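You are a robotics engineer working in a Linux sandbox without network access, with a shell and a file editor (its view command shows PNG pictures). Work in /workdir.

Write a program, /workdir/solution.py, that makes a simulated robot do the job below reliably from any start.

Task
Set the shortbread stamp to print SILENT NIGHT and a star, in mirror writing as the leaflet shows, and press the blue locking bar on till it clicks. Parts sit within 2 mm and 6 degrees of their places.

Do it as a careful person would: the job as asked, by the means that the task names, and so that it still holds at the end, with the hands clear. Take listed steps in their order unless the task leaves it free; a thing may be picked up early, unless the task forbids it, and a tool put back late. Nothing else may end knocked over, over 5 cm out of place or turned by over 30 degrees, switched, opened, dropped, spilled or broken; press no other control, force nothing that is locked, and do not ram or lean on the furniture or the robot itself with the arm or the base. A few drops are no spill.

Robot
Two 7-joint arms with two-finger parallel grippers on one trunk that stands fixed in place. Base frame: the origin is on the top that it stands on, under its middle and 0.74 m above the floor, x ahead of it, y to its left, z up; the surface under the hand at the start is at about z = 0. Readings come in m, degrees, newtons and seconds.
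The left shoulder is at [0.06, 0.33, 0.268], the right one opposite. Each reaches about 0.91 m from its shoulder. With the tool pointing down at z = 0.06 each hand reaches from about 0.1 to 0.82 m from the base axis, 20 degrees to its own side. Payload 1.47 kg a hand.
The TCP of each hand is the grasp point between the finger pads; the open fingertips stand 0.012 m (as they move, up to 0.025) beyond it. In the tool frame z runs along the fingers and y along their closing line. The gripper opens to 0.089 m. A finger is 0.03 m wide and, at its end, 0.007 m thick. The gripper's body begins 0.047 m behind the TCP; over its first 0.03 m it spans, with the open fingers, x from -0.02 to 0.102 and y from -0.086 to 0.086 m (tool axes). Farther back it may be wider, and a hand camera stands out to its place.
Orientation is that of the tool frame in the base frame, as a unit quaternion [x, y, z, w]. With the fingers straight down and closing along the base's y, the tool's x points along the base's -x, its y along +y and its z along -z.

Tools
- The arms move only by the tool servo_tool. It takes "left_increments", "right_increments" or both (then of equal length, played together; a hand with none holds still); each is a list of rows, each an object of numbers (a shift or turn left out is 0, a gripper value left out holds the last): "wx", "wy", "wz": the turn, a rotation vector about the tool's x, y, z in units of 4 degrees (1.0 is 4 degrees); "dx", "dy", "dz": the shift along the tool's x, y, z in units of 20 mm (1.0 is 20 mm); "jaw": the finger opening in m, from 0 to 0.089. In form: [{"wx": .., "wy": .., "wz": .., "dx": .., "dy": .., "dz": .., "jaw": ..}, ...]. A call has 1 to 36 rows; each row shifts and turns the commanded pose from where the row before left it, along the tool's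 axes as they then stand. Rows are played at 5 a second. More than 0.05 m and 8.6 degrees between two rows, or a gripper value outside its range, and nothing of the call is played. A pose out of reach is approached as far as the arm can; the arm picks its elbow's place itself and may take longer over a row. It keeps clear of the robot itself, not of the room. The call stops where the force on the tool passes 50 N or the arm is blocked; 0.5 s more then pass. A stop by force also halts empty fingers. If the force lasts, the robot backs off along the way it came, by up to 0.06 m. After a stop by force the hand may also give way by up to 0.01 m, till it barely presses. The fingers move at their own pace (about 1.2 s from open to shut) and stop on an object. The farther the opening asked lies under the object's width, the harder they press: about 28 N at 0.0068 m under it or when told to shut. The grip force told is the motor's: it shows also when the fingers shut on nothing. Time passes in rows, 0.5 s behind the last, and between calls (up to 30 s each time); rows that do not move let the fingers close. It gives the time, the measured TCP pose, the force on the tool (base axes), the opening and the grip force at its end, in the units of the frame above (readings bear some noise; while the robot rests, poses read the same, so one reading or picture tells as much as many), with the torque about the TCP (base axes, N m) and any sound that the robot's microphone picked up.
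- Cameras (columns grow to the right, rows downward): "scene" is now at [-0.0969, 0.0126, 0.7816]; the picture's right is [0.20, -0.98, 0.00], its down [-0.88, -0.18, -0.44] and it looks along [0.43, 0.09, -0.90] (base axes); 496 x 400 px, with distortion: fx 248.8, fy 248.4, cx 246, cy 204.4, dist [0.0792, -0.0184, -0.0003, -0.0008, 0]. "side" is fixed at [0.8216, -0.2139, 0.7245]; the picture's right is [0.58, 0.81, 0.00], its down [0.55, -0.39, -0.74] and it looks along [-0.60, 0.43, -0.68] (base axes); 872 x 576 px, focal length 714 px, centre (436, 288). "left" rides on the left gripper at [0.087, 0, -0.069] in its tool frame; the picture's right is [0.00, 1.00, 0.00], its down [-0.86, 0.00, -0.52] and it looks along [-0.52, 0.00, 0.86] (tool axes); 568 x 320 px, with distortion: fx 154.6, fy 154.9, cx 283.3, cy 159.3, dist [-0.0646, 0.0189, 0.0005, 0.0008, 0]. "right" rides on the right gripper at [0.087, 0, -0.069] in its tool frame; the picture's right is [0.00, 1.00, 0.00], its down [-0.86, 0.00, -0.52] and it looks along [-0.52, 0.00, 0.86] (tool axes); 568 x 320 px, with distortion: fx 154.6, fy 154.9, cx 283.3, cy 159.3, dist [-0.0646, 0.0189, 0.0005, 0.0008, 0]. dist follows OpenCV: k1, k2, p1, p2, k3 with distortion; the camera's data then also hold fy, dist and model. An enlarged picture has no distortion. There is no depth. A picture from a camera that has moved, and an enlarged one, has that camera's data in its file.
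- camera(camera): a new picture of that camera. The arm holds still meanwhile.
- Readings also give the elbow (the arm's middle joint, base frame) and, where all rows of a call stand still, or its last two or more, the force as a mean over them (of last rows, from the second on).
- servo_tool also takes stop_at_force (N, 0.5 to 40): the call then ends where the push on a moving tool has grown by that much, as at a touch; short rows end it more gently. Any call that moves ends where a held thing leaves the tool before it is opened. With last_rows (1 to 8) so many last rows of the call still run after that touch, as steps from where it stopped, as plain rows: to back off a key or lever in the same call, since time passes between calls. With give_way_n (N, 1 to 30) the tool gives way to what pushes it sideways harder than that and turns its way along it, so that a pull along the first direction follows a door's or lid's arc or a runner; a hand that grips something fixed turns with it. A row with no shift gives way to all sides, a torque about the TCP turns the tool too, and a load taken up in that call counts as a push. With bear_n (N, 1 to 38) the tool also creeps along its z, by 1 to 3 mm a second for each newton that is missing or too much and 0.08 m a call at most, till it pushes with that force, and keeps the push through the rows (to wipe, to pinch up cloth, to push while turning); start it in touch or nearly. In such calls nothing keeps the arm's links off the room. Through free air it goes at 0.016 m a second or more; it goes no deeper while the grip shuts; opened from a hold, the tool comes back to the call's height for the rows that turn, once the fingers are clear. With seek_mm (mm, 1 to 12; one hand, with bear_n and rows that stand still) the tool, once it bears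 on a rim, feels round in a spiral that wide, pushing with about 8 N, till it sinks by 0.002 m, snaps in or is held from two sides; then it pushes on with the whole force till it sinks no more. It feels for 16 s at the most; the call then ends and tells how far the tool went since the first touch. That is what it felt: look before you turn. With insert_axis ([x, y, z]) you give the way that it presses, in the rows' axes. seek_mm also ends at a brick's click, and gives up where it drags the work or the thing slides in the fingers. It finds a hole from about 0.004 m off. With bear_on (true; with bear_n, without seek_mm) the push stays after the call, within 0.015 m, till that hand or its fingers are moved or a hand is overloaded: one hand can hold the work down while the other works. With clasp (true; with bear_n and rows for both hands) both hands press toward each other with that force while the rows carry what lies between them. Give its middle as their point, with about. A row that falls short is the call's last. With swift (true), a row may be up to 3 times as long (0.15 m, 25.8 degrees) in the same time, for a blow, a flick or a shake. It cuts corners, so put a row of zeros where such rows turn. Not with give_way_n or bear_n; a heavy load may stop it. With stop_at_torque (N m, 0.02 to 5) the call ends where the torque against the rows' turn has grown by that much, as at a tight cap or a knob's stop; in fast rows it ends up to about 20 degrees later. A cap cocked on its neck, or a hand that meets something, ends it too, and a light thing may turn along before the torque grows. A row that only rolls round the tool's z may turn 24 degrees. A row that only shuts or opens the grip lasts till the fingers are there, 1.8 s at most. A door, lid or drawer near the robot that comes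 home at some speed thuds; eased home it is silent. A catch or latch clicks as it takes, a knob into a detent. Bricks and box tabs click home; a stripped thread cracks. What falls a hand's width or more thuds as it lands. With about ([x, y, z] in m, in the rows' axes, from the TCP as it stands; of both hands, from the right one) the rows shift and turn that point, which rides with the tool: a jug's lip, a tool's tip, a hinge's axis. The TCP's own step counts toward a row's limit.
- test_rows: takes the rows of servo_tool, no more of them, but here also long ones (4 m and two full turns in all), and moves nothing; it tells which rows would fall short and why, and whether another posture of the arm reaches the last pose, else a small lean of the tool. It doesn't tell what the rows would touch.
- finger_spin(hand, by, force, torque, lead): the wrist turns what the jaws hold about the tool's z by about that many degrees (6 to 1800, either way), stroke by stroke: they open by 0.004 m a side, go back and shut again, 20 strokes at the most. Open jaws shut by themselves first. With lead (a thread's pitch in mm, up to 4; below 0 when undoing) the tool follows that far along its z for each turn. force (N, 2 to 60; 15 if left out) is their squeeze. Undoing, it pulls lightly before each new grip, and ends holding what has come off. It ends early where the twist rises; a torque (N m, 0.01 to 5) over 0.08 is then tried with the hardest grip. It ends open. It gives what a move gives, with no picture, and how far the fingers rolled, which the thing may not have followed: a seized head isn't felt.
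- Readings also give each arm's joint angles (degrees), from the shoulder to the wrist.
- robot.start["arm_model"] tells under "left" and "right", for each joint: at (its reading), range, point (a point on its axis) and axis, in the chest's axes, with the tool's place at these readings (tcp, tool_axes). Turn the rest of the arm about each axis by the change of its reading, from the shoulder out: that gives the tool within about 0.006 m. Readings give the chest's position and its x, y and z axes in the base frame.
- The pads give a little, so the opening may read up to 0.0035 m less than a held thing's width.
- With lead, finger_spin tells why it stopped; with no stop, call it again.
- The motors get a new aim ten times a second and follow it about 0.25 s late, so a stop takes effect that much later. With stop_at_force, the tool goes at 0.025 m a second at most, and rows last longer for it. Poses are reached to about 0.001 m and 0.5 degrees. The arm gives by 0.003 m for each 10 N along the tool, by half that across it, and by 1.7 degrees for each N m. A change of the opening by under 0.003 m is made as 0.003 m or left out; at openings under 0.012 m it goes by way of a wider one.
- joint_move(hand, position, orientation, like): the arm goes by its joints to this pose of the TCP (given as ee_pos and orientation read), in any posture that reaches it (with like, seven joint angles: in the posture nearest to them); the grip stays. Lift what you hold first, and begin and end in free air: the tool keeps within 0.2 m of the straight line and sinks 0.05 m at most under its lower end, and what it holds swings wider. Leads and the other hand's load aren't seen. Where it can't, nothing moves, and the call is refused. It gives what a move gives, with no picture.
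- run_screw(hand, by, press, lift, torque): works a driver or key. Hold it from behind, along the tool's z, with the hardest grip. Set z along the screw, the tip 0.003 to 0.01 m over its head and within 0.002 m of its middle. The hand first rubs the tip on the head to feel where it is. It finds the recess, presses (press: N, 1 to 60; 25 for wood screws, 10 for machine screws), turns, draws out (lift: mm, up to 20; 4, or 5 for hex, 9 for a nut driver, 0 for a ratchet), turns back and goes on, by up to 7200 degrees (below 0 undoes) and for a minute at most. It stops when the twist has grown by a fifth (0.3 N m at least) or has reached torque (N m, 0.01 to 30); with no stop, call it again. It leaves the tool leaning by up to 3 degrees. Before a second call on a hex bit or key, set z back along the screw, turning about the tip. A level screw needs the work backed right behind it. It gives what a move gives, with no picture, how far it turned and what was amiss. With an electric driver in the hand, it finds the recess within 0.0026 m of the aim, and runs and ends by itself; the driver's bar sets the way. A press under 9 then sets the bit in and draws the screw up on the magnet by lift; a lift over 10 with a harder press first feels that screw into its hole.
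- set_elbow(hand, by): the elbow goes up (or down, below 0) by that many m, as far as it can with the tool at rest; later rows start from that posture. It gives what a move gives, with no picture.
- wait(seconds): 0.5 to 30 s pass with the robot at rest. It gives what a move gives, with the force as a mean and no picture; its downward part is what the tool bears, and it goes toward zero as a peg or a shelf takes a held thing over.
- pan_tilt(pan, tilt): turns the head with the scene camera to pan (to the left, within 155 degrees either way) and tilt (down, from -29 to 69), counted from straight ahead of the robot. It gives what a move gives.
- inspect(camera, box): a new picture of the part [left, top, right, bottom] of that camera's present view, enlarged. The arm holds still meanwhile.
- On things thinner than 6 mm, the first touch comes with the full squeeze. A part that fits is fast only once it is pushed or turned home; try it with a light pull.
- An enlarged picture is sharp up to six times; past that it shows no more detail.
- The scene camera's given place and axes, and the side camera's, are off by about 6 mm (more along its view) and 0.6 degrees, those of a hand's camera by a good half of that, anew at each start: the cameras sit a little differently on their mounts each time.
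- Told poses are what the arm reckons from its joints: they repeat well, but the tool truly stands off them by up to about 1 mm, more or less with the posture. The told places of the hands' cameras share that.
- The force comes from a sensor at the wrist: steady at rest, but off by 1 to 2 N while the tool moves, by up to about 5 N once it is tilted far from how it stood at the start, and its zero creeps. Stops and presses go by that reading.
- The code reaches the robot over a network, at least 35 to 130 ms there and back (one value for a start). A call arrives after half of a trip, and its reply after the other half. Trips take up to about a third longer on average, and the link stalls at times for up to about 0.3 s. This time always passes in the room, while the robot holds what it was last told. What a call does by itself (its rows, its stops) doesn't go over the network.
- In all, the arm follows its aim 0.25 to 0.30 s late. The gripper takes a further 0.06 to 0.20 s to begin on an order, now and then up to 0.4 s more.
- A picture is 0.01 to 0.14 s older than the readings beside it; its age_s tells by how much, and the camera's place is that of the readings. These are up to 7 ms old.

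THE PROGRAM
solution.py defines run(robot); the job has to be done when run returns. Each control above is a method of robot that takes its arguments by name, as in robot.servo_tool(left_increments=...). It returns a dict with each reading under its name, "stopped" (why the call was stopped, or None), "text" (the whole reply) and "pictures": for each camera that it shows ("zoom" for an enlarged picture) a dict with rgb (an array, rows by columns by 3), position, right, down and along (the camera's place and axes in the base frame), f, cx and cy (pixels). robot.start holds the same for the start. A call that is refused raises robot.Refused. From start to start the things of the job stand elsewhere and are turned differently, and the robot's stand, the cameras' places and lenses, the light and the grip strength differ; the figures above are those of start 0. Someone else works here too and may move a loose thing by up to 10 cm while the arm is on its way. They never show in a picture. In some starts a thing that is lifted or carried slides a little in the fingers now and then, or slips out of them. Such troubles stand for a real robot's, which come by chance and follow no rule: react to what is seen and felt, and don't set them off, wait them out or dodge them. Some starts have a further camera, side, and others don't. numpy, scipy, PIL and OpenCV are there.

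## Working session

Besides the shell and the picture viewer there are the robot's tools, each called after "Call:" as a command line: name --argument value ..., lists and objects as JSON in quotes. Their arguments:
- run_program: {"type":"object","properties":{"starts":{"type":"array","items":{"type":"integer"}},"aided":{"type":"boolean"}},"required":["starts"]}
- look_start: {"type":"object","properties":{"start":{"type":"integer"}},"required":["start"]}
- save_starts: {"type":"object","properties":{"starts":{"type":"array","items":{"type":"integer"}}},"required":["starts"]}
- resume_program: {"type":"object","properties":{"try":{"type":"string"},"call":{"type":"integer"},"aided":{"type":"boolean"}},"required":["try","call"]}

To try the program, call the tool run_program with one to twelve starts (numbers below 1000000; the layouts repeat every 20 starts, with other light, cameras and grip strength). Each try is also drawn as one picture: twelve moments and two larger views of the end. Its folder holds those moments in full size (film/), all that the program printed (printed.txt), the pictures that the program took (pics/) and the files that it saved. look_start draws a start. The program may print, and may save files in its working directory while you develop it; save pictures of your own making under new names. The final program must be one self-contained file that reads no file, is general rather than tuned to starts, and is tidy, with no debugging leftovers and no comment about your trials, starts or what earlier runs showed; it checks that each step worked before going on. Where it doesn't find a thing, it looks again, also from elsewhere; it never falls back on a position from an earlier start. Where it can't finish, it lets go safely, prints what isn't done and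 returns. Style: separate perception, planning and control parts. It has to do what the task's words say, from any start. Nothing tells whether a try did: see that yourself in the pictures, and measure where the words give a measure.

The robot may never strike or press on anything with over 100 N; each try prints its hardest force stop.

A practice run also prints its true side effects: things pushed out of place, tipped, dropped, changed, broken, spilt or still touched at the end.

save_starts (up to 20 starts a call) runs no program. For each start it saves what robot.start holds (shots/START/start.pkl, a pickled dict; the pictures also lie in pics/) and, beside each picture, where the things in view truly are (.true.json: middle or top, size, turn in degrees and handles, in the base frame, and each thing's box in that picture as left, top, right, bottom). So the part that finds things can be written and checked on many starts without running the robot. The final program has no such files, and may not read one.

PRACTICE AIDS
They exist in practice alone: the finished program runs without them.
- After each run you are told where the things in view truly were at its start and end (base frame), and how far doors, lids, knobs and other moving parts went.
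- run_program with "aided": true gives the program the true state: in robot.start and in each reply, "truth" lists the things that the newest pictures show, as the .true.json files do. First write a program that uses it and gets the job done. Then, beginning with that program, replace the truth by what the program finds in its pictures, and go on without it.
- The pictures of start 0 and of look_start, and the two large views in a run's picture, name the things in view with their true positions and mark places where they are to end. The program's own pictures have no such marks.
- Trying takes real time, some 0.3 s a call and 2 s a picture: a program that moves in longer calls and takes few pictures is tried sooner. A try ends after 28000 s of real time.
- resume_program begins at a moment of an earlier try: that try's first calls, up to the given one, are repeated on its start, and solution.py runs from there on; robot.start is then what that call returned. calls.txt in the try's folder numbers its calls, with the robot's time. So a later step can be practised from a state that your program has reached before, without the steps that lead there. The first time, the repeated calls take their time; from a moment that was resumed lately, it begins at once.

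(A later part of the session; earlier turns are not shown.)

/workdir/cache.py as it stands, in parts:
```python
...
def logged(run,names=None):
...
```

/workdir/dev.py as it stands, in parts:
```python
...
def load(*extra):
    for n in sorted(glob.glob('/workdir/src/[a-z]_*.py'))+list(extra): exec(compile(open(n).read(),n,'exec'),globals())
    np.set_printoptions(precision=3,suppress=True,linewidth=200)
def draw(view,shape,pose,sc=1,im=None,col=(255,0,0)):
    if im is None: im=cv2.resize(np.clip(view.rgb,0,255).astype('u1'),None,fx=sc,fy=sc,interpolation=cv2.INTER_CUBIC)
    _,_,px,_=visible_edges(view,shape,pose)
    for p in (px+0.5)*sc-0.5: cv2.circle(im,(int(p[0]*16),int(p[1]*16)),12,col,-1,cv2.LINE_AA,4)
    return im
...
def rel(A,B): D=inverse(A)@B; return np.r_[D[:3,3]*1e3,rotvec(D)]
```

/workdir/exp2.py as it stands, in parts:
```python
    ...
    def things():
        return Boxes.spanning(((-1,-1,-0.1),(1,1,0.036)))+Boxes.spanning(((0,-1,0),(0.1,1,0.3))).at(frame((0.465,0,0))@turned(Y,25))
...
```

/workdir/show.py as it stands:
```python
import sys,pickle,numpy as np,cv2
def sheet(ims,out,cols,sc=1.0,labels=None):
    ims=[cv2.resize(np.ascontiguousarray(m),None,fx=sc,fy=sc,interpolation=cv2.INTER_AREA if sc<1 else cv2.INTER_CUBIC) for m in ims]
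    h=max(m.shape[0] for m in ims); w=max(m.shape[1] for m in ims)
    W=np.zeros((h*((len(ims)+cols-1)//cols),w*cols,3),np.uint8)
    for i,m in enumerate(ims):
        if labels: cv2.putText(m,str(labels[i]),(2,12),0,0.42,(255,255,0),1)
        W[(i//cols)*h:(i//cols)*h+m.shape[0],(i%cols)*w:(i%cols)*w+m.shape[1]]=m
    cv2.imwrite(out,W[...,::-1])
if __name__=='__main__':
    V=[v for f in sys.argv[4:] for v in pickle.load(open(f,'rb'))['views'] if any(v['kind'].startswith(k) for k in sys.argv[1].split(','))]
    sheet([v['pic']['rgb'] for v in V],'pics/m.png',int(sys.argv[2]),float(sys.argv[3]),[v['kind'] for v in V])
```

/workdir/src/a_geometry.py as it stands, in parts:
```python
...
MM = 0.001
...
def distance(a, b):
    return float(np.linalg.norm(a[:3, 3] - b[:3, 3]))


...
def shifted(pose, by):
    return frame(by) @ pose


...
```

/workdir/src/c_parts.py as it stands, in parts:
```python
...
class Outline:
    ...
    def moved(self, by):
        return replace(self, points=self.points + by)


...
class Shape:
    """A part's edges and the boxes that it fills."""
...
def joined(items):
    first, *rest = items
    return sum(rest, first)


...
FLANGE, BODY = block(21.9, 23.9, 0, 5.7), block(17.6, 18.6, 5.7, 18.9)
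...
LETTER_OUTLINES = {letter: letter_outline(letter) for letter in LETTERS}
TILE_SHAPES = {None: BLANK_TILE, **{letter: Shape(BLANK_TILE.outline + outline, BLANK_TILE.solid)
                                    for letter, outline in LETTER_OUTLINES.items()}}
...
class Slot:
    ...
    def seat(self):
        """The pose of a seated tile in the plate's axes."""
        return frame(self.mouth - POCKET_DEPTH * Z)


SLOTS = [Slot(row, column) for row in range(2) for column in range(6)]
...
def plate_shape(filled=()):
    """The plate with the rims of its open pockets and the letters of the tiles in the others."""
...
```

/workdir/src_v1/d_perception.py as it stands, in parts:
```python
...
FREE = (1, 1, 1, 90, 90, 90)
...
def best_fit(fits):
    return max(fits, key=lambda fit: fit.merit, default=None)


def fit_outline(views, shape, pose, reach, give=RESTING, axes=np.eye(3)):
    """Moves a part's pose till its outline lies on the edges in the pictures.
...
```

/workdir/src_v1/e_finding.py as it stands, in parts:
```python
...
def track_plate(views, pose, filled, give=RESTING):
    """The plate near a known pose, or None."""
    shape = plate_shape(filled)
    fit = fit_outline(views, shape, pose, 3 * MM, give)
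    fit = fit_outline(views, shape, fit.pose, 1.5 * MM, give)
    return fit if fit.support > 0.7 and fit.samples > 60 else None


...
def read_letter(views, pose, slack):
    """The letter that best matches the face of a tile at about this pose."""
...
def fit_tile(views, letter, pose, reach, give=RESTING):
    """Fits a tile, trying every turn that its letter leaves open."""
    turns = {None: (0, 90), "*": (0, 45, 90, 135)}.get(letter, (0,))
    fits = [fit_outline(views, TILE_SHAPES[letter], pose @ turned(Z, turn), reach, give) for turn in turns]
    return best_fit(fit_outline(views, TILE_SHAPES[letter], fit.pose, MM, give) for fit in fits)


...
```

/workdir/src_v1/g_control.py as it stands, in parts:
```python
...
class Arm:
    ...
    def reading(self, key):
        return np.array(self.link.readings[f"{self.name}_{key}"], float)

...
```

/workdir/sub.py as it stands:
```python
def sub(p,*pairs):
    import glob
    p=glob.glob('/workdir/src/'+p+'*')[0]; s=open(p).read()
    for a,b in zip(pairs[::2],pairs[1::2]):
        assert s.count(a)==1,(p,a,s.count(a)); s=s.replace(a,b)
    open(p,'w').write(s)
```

```bash
cd /workdir; cat > t2.py <<'E'
from sub import sub
sub('c_','''the rims of its open pockets and the letters of the tiles in the others."""
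''','''the rims of its open pockets; the tiles in the others only hide things."""
''','''    edges += [LETTER_OUTLINES[slot.letter][::4].moved(slot.seat[:3, 3]) for slot in filled]
''','')
sub('d_','''RESTING = (1, 1, 1e-6, 1e-3, 1e-3, 90)
''','''RESTING = (1, 1, 1e-6, 1e-3, 1e-3, 90)
NEARLY_KNOWN = (0.3 * MM, 0.3 * MM, 0.5 * MM, 0.5, 0.5, 0.5)
''')
sub('e_','''    """The plate near a known pose, or None."""
    shape = plate_shape(filled)
    fit = fit_outline(views, shape, pose, 3 * MM, give)
    fit = fit_outline(views, shape, fit.pose, 1.5 * MM, give)
''','''    """The plate near a known pose, or None. Seated letters guide the fit where no pocket shows."""
    shape = plate_shape(filled)
    letters = [LETTER_OUTLINES[slot.letter][::4].moved(slot.seat[:3, 3]) for slot in filled]
    fit = fit_outline(views, Shape(joined([shape.outline, *letters]), shape.solid), pose, 3 * MM, give)
    fit = fit_outline(views, shape, fit.pose, 1.5 * MM, np.minimum(give, NEARLY_KNOWN))
''')
E
python3 t2.py; cat > t.py <<'E'
import dev; dev.load(); from dev import *
from cache import logged
for run in ('011_start12','011_start5'):
    L=logged(run,['track_plate','is_seated'])
    for n,k,a,o in L:
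        if n=='is_seated':
            V,plate,slot=a; seat=plate@slot.seat
            r=read_letter(V,seat,3*MM); shape=TILE_SHAPES[slot.letter]
            ab=Shape(shape.outline[shape.outline.points[:,2]>BODY[0,2]+MM],shape.solid)
            f=fit_outline(V,ab,shifted(seat,r.pose[:3,3]-seat[:3,3]),MM)
            if not o or r.match<0.75 or f.support<0.6 or distance(f.pose,seat)>1.1e-3: print(k,len(V),o,slot.letter,r.letter,'%.2f'%r.match,rel(seat,r.pose)[[0,1,5]].round(1),'s%.2f n%d'%(f.support,f.samples),rel(seat,f.pose)[[0,1,5]].round(1))
            continue
        if len(a)>3 and a[3]==FREE: continue
        V,pose,filled=a[:3]
        f=track_plate(V,pose,filled)
        if o is None or f is None or distance(o.pose,f.pose)>0.25e-3 or f.support<0.85:
            print(f'  {k} n{len(V)} f{len(filled)} '+' | '.join('None' if f is None else 's%.2f n%d %s'%(f.support,f.samples,rel(pose,f.pose)[[0,1,5]].round(1)) for f in (o,f)))
E
python3 t.py
```

```text
  109 n1 f2 s0.84 n327 [ 0.1  0.2 -0.1] | s0.84 n327 [ 0.1  0.2 -0.1]
  211 n1 f5 None | None
  247 n1 f6 s0.83 n251 [-0.   0.2 -0. ] | s0.83 n250 [ 0.   0.2 -0.1]
  265 n1 f7 s0.78 n188 [-0.4 -0.3 -0. ] | s0.77 n188 [-0.5 -0.4  0.1]
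  282 n1 f8 s0.80 n195 [ 0.2 -0.4 -0.1] | s0.80 n195 [ 0.2 -0.4 -0. ]
282 1 True T T 0.69 [-1.5  0.   0. ] s0.82 n153 [-0.6  0.1  1.4]
  300 n1 f9 s0.75 n159 [ 0.2  0.2 -0.2] | s0.75 n158 [ 0.2  0.1 -0.2]
  320 n1 f10 s0.91 n133 [ 0.4  0.1 -0. ] | s0.91 n133 [ 0.1  0.1 -0. ]
320 1 True G G 0.73 [-0.7 -0.  -0. ] s0.88 n189 [-0.6  0.2  1.9]
  364 n1 f11 s0.93 n138 [0.2 0.3 0. ] | s0.89 n138 [-0.4  0.3  0. ]
  371 n1 f12 s0.93 n95 [-0.1 -0.2  0. ] | s0.81 n93 [-0.7 -0.2 -0. ]
375 2 True * * 0.90 [  0.8   2.3 135. ] s0.85 n231 [ 0.6  1.1 -0.1]
375 2 True G G 0.80 [ 0.   1.5 -0. ] s0.84 n400 [0.2 1.1 1.7]
  386 n1 f12 s0.90 n162 [5.1 0.5 0.1] | s0.90 n162 [-0.2  0.5  0.1]
  396 n1 f12 s0.96 n172 [11.4  0.5  0. ] | s0.96 n172 [0.3 0.5 0. ]
  406 n1 f12 s0.93 n174 [ 9.1 -0.   0. ] | s0.92 n178 [-0.2 -0.  -0. ]
442 2 True I I 0.94 [-0.8  1.5  0. ] s0.83 n287 [-0.6  1.  -0.6]
446 2 True I I 0.93 [-0.8  1.5  0. ] s0.83 n293 [-0.7  1.  -0.5]
446 2 True L L 0.89 [-0.7  1.5  0. ] s0.85 n328 [-0.7  0.9  1. ]
446 2 True E E 0.86 [-0.7  1.5  0. ] s0.80 n416 [-0.6  1.1 -1.1]
  457 n1 f12 s0.97 n161 [4.4 0.7 0. ] | s0.97 n161 [0.1 0.7 0. ]
  467 n1 f12 s0.90 n176 [ 2.7 -0.2  0.1] | s0.91 n175 [ 0.3 -0.2  0.1]
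151 1 True T T 0.68 [-1.5  0.  -0. ] s0.87 n153 [-0.5  0.5  0.4]
214 2 True N N 0.93 [ 0.7  1.5 -0. ] s0.86 n391 [0.8 1.  0.1]
214 2 True T T 0.92 [ 0.7  0.7 -0. ] s0.80 n164 [ 0.8  0.9 -0.1]
303 1 True L L 0.81 [1.5 0.  0. ] s0.87 n153 [ 1.1  0.3 -0.2]
  321 n1 f7 s0.83 n156 [-0.2  0.  -0.1] | s0.83 n156 [-0.1  0.  -0.1]
341 1 True G G 0.74 [-0.8  0.  -0. ] s0.82 n189 [-0.2  0.4  0.8]
416 2 True N N 0.91 [0.8 1.5 0. ] s0.84 n394 [0.8 1.  0. ]
416 2 True T T 0.91 [0.8 0.8 0. ] s0.79 n164 [0.8 0.9 0.1]
416 2 True L L 0.92 [0.  1.5 0. ] s0.71 n328 [0.2 1.3 1.7]
416 2 False G G 0.81 [0.7 2.2 0. ] s0.71 n400 [0.4 2.8 1.8]
  482 n1 f11 s0.83 n125 [-0.6 -0.  -0.1] | s0.82 n127 [-0.1 -0.1 -0.2]
517 1 False * * 0.80 [  -1.5   -0.8 -172.5] s0.37 n168 [-1.4 -1.   0.9]
539 2 True N N 0.95 [ 0.8  1.5 -0. ] s0.86 n384 [0.7 0.9 0.1]
539 2 True H H 0.89 [ 0.   2.3 -0. ] s0.89 n392 [-0.3  1.3 -0.5]
539 2 True T T 0.95 [ 0.8  0.8 -0. ] s0.86 n164 [0.7 0.9 0. ]
539 2 True L L 0.90 [ 0.   1.5 -0. ] s0.67 n328 [-0.   1.6  0.3]
539 2 True * * 0.90 [   0.8    1.5 -135. ] s0.87 n209 [0.8 1.2 0.5]
539 2 True G G 0.81 [ 0.   2.2 -0. ] s0.85 n400 [0.3 1.3 1.2]
563 2 True N N 0.93 [ 0.8  1.5 -0. ] s0.82 n394 [0.8 1.1 0. ]
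563 2 True H H 0.91 [ 0.   1.5 -0. ] s0.89 n392 [-0.2  1.2 -0.5]
563 2 True T T 0.94 [ 0.8  0.8 -0. ] s0.85 n164 [ 0.8  0.9 -0. ]
563 2 True * * 0.93 [   0.8    1.5 -135. ] s0.89 n221 [0.8 1.1 0.5]
563 2 False G G 0.81 [ 0.   2.3 -0. ] s0.71 n400 [0.3 2.9 2. ]
  578 n1 f12 s0.98 n154 [-0.9  0.4 -0. ] | s0.98 n152 [-0.2  0.4 -0. ]
```

```bash
cd /workdir; cat > t2.py <<'E'
from sub import sub
sub('e_','''    fit = fit_outline(views, above_plate, shifted(seat, reading.pose[:3, 3] - seat[:3, 3]), MM)
''','''    fit = best_fit(fit_outline(views, above_plate, shifted(seat, part * (reading.pose - seat)[:3, 3]), MM)
                   for part in (0, 0.5, 1))
''')
E
python3 t2.py; cat > t.py <<'E'
import dev; dev.load(); from dev import *
from cache import logged
ims=[]
for run in ('011_start12','011_start5'):
    L=logged(run,['track_plate','is_seated'])
    for n,k,a,o in L:
        if n=='is_seated':
            V,plate,slot=a; seat=plate@slot.seat
            r=read_letter(V,seat,3*MM); shape=TILE_SHAPES[slot.letter]
            ab=Shape(shape.outline[shape.outline.points[:,2]>BODY[0,2]+MM],shape.solid)
            f=best_fit(fit_outline(V,ab,shifted(seat,p*(r.pose-seat)[:3,3]),MM) for p in (0,.5,1))
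            if not o or f.support<0.7 or distance(f.pose,seat)>1.35e-3: print(k,len(V),o,slot.letter,r.letter,'%.2f'%r.match,rel(seat,r.pose)[[0,1,5]].round(1),'s%.2f n%d'%(f.support,f.samples),rel(seat,f.pose)[[0,1,5]].round(1))
            if k==539 and slot.letter=='G': ims.append(draw(V[0],plate_shape(SLOTS),plate)); [draw(V[0],TILE_SHAPES[s.letter],plate@s.seat,im=ims[-1],col=(0,255,0)) for s in SLOTS]
        elif o is None: ims.append(draw(a[0][0],plate_shape(a[2]),a[1]))
L=logged('011_start9',['track_tile'])
for n,k,a,o in L:
    if o is None: print(k,a[1].letter,a[1].pose[:3,3]); ims.append(draw(a[0],TILE_SHAPES[a[1].letter],a[1].pose))
sheet(ims[:6],'pics/m.png',2)
E
python3 t.py
```

```text
416 2 False G G 0.81 [0.7 2.2 0. ] s0.84 n400 [0.4 1.3 1.2]
517 1 False * * 0.80 [  -1.5   -0.8 -172.5] s0.84 n168 [-0.3  0.2  0.4]
539 2 True * * 0.90 [   0.8    1.5 -135. ] s0.87 n209 [0.8 1.2 0.6]
539 2 True G G 0.81 [ 0.   2.2 -0. ] s0.85 n400 [0.3 1.3 1.2]
563 2 True N N 0.93 [ 0.8  1.5 -0. ] s0.82 n394 [0.8 1.1 0. ]
563 2 False G G 0.81 [ 0.   2.3 -0. ] s0.83 n400 [0.4 1.3 0.9]
133 T [0.333 0.236 0.01 ]
216 T [0.364 0.059 0.01 ]
284 T [0.364 0.059 0.01 ]
377 T [0.364 0.059 0.01 ]
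444 T [0.363 0.059 0.01 ]
```

View /workdir/pics/m.png

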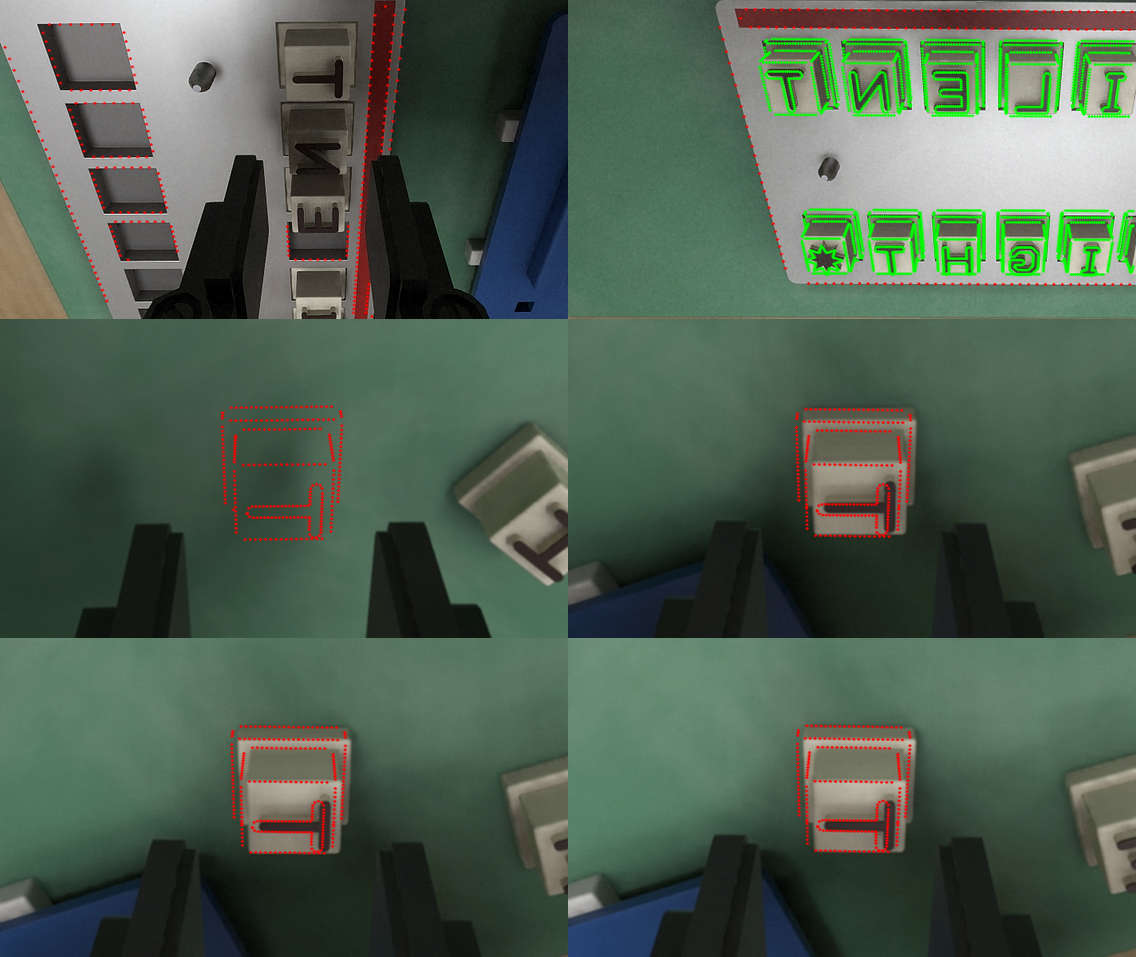

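```bash
cd /workdir; cat > t.py <<'E'
import dev; dev.load(); from dev import *
from cache import logged
ims=[]
for n,k,a,o in logged('011_start12',['track_plate']):
    if o is None:
        V,pose,filled=a[:3]; sh=plate_shape(filled)
        for reach in (3,5):
            f=fit_outline(V,sh,pose,reach*MM); f2=fit_outline(V,sh,f.pose,1.5*MM); f3=fit_outline(V,sh,f.pose,1.5*MM,FREE)
            print(k,reach,[(round(x.support,2),rel(pose,x.pose).round(1)) for x in (f,f2,f3)])
        ims.append(draw(V[0],sh,f2.pose,2))
for run in ('011_start9','011_start5','011_start12'):
  for n,k,a,o in logged(run,['track_tile']):
    v,t=a
    if not t.upright or not t.letter: continue
    r=read_letter([v],t.pose,8*MM); r2=read_letter([v],t.pose,2.5*MM); f=fit_tile([v],t.letter,t.pose,2*MM)
    print(k,t.letter,o is not None,r.letter,'%.2f'%r.match,rel(t.pose,r.pose)[[0,1,5]].round(0),r2.letter,'%.2f'%r2.match,'s%.2f'%f.support,rel(t.pose,f.pose)[[0,1,5]].round(1))
sheet(ims[:6],'pics/m.png',1)
E
python3 t.py
```

```text
211 3 [(0.66, array([-0.1,  0.3,  0. , -0. , -0. ,  0.3])), (0.66, array([-0.1,  0.3,  0. , -0. , -0. ,  0.3])), (0.97, array([-0.8,  0.2,  0.9, -0.2, -0.1,  0.3]))]
211 5 [(0.67, array([-0.1,  0.2,  0. , -0. , -0. ,  0.3])), (0.66, array([-0.1,  0.3,  0. , -0. , -0. ,  0.3])), (0.97, array([-0.8,  0.2,  0.9, -0.2, -0.1,  0.3]))]
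114 N True N 0.77 [-1.  0. -0.] N 0.77 s0.79 [-0.4  0.  -0.3]
133 T False I 0.64 [ 0. -8. 53.] L 0.54 s0.03 [-0.2 -0.2 -3.3]
216 T False J 0.74 [ -5.   2. 173.] T 0.72 s0.55 [-0.5 -0.3  0.9]
284 T False J 0.73 [ -4.   2. 165.] T 0.69 s0.54 [ 0.1 -0.2  0.3]
377 T False J 0.73 [ -4.   1. 165.] T 0.69 s0.55 [ 0.1 -0.2  1. ]
444 T False J 0.73 [ -4.   2. 173.] T 0.73 s0.52 [ 0.6 -0.2  0.7]
97 N True N 0.90 [ 1.  0. -0.] N 0.90 s0.86 [ 0.3 -0.1  0.2]
118 S True S 0.85 [ 1. -0.  0.] S 0.85 s0.86 [ 0.2 -0.1 -0. ]
137 T True T 0.81 [-1.  0. -0.] T 0.81 s0.86 [ 0.  -0.1  0.3]
154 I True I 0.86 [-1.  1. -0.] I 0.86 s0.84 [0.  0.5 0.6]
171 E True E 0.85 [ 1.  0. -0.] E 0.85 s0.86 [ 0.2 -0.3 -0.5]
288 L True L 0.88 [ 1. -0.  0.] L 0.88 s0.81 [ 0.1 -0.2 -0.1]
306 T True T 0.79 [ 1.  0. -0.] T 0.79 s0.87 [0.1 0.4 0.2]
326 G True G 0.83 [ 0.  1. -0.] G 0.83 s0.88 [-0.1  0.5 -0.4]
344 N True N 0.86 [ 1.  2. -0.] N 0.86 s0.87 [ 0.5  0.7 -0.1]
362 I True I 0.86 [ 2. -0.  0.] I 0.86 s0.88 [0.9 0.2 0.5]
467 H True H 0.90 [-1.  0. -0.] H 0.90 s0.86 [-0.3 -0.4 -0.1]
487 * True * 0.92 [ -1.   1. 135.] * 0.92 s0.84 [-0.6  0.9  0. ]
503 * True * 0.89 [-1.  1. 45.] * 0.89 s0.81 [-0.5  0.4 -0.1]
76 S True S 0.88 [ 1. -0.  0.] S 0.88 s0.86 [ 0.4 -0.3 -0.6]
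95 I True I 0.86 [-1. -1. -0.] I 0.86 s0.86 [-0.5 -0.8  0.5]
112 T True T 0.86 [ 2.  0. -0.] T 0.86 s0.83 [ 1.4  0.3 -0.3]
129 E True E 0.85 [ 1. -1.  0.] E 0.85 s0.81 [ 0.5 -0.5  1.1]
196 N True N 0.90 [-1. -1.  0.] N 0.90 s0.87 [-1.  -0.4  0.6]
214 L True L 0.90 [ 0.  0. -0.] L 0.90 s0.82 [ 0.1 -0.2 -0.2]
230 L True L 0.86 [ 1. -0. -0.] L 0.86 s0.83 [ 0.3 -0.1  0.2]
250 H True H 0.88 [ 1.  0. -0.] H 0.88 s0.91 [ 0.7 -0.   0.3]
268 T True T 0.88 [-1.  0. -0.] T 0.88 s0.83 [-0.6 -0.2  0.2]
285 I True I 0.88 [-1. -1.  0.] I 0.88 s0.82 [-0.7 -0.5  0. ]
305 G True G 0.90 [-1.  0.  0.] G 0.90 s0.88 [-0.7  0.2  1. ]
323 * True * 0.89 [ 0.  0. 90.] * 0.89 s0.85 [ 0.3 -0.1  0. ]
340 N True N 0.85 [ 1. -1.  0.] N 0.85 s0.80 [0.8 0.4 0.3]
356 N True N 0.93 [0. 1. 0.] N 0.93 s0.88 [-0.2  0.8  0. ]
```

View /workdir/pics/m.png

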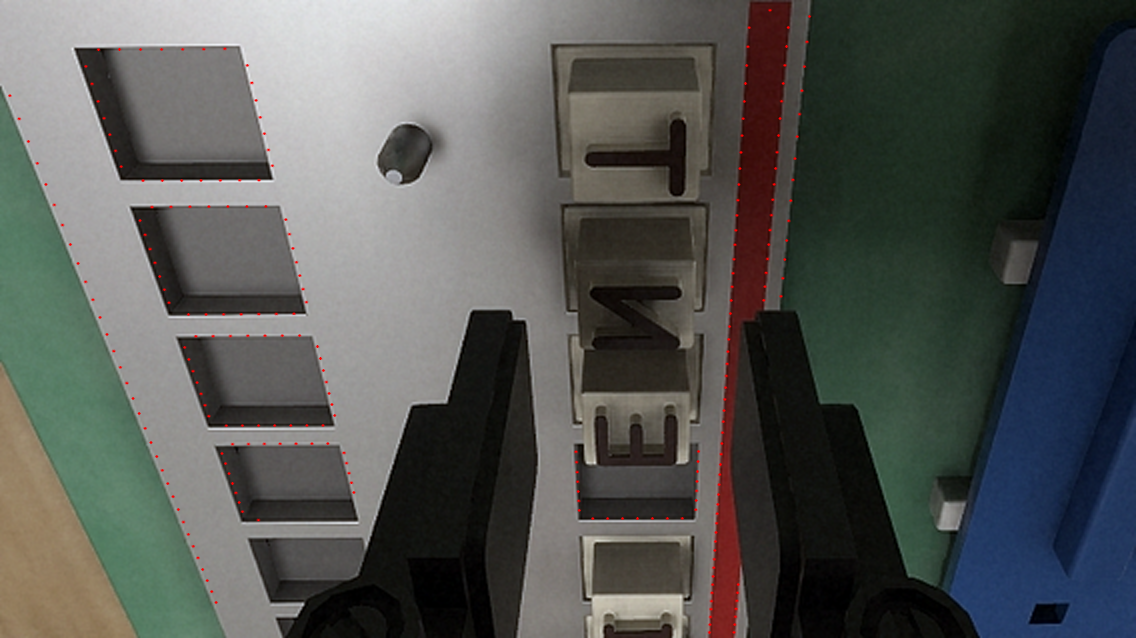

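```bash
cd /workdir; cat > t.py <<'E'
import dev; dev.load(); from dev import *
from cache import logged
import json
ims=[]
for n,k,a,o in logged('011_start9',['track_tile','track_plate']):
    if n=='track_plate':
        if len(a)>3 and a[3]==FREE or len(a[0])>2: continue
        V,pose,filled=a[:3]; f=track_plate(V,pose,filled,FREE); print(k,'plate',f and (round(f.support,2),rel(pose,f.pose).round(1)),o and round(o.support,2)); continue
    v,t=a
    if not t.upright or not t.letter: continue
    f=fit_tile([v],t.letter,t.pose,3*MM,(1,1,5e-3,1e-3,1e-3,90)); print(k,t.letter,'s%.2f'%f.support,rel(t.pose,f.pose).round(1),v.eye,v.f,v.centre)
    if k in(114,216): ims.append(draw(v,TILE_SHAPES[t.letter],f.pose,3)[200:800,500:1200])
sheet(ims[:6],'pics/m.png',2,0.8)
E
python3 t.py
```

```text
114 N s0.79 [-0.2  0.  -0.4 -0.  -0.  -0.2] [ 0.499 -0.342  0.156] 764.2 [290.2 120.4]
122 plate (0.95, array([-1.1, -0.3,  0.1, -0.1,  0.1,  0.5])) 0.94
128 plate (0.95, array([ 0.1,  0.2,  0.1, -0.1,  0.1, -0.1])) 0.94
133 T s0.03 [-0.1 -0.2 -0.1 -0.  -0.  -3.1] [0.344 0.151 0.151] 775.6 [259.5 137.8]
165 plate (0.95, array([ 0.3,  1. , -0.2,  0. , -0. , -0.5])) 0.94
216 T s0.49 [-0.6  0.3  0.1  0.  -0.   1.2] [0.282 0.093 0.156] 775.0 [285.5 122.3]
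238 plate (0.96, array([-2. ,  0.6,  0.1,  0.1, -0.1,  0. ])) 0.96
284 T s0.86 [ 0.   1.4  0.1 -0.  -0.   0.9] [0.281 0.092 0.157] 775.0 [290.3 122.3]
306 plate (0.96, array([-0.1,  0.5, -0.3, -0.1, -0.1, -0.5])) 0.95
377 T s0.88 [-0.2  1.4  0.4 -0.  -0.   1. ] [0.279 0.093 0.156] 767.8 [282.8 117.9]
399 plate (0.96, array([-2.6,  1. , -0.4, -0. , -0.1,  0. ])) 0.93
444 T s0.52 [ 0.2 -0.3  0.6 -0.  -0.   0.6] [0.281 0.093 0.158] 767.8 [292.8 132.7]
```

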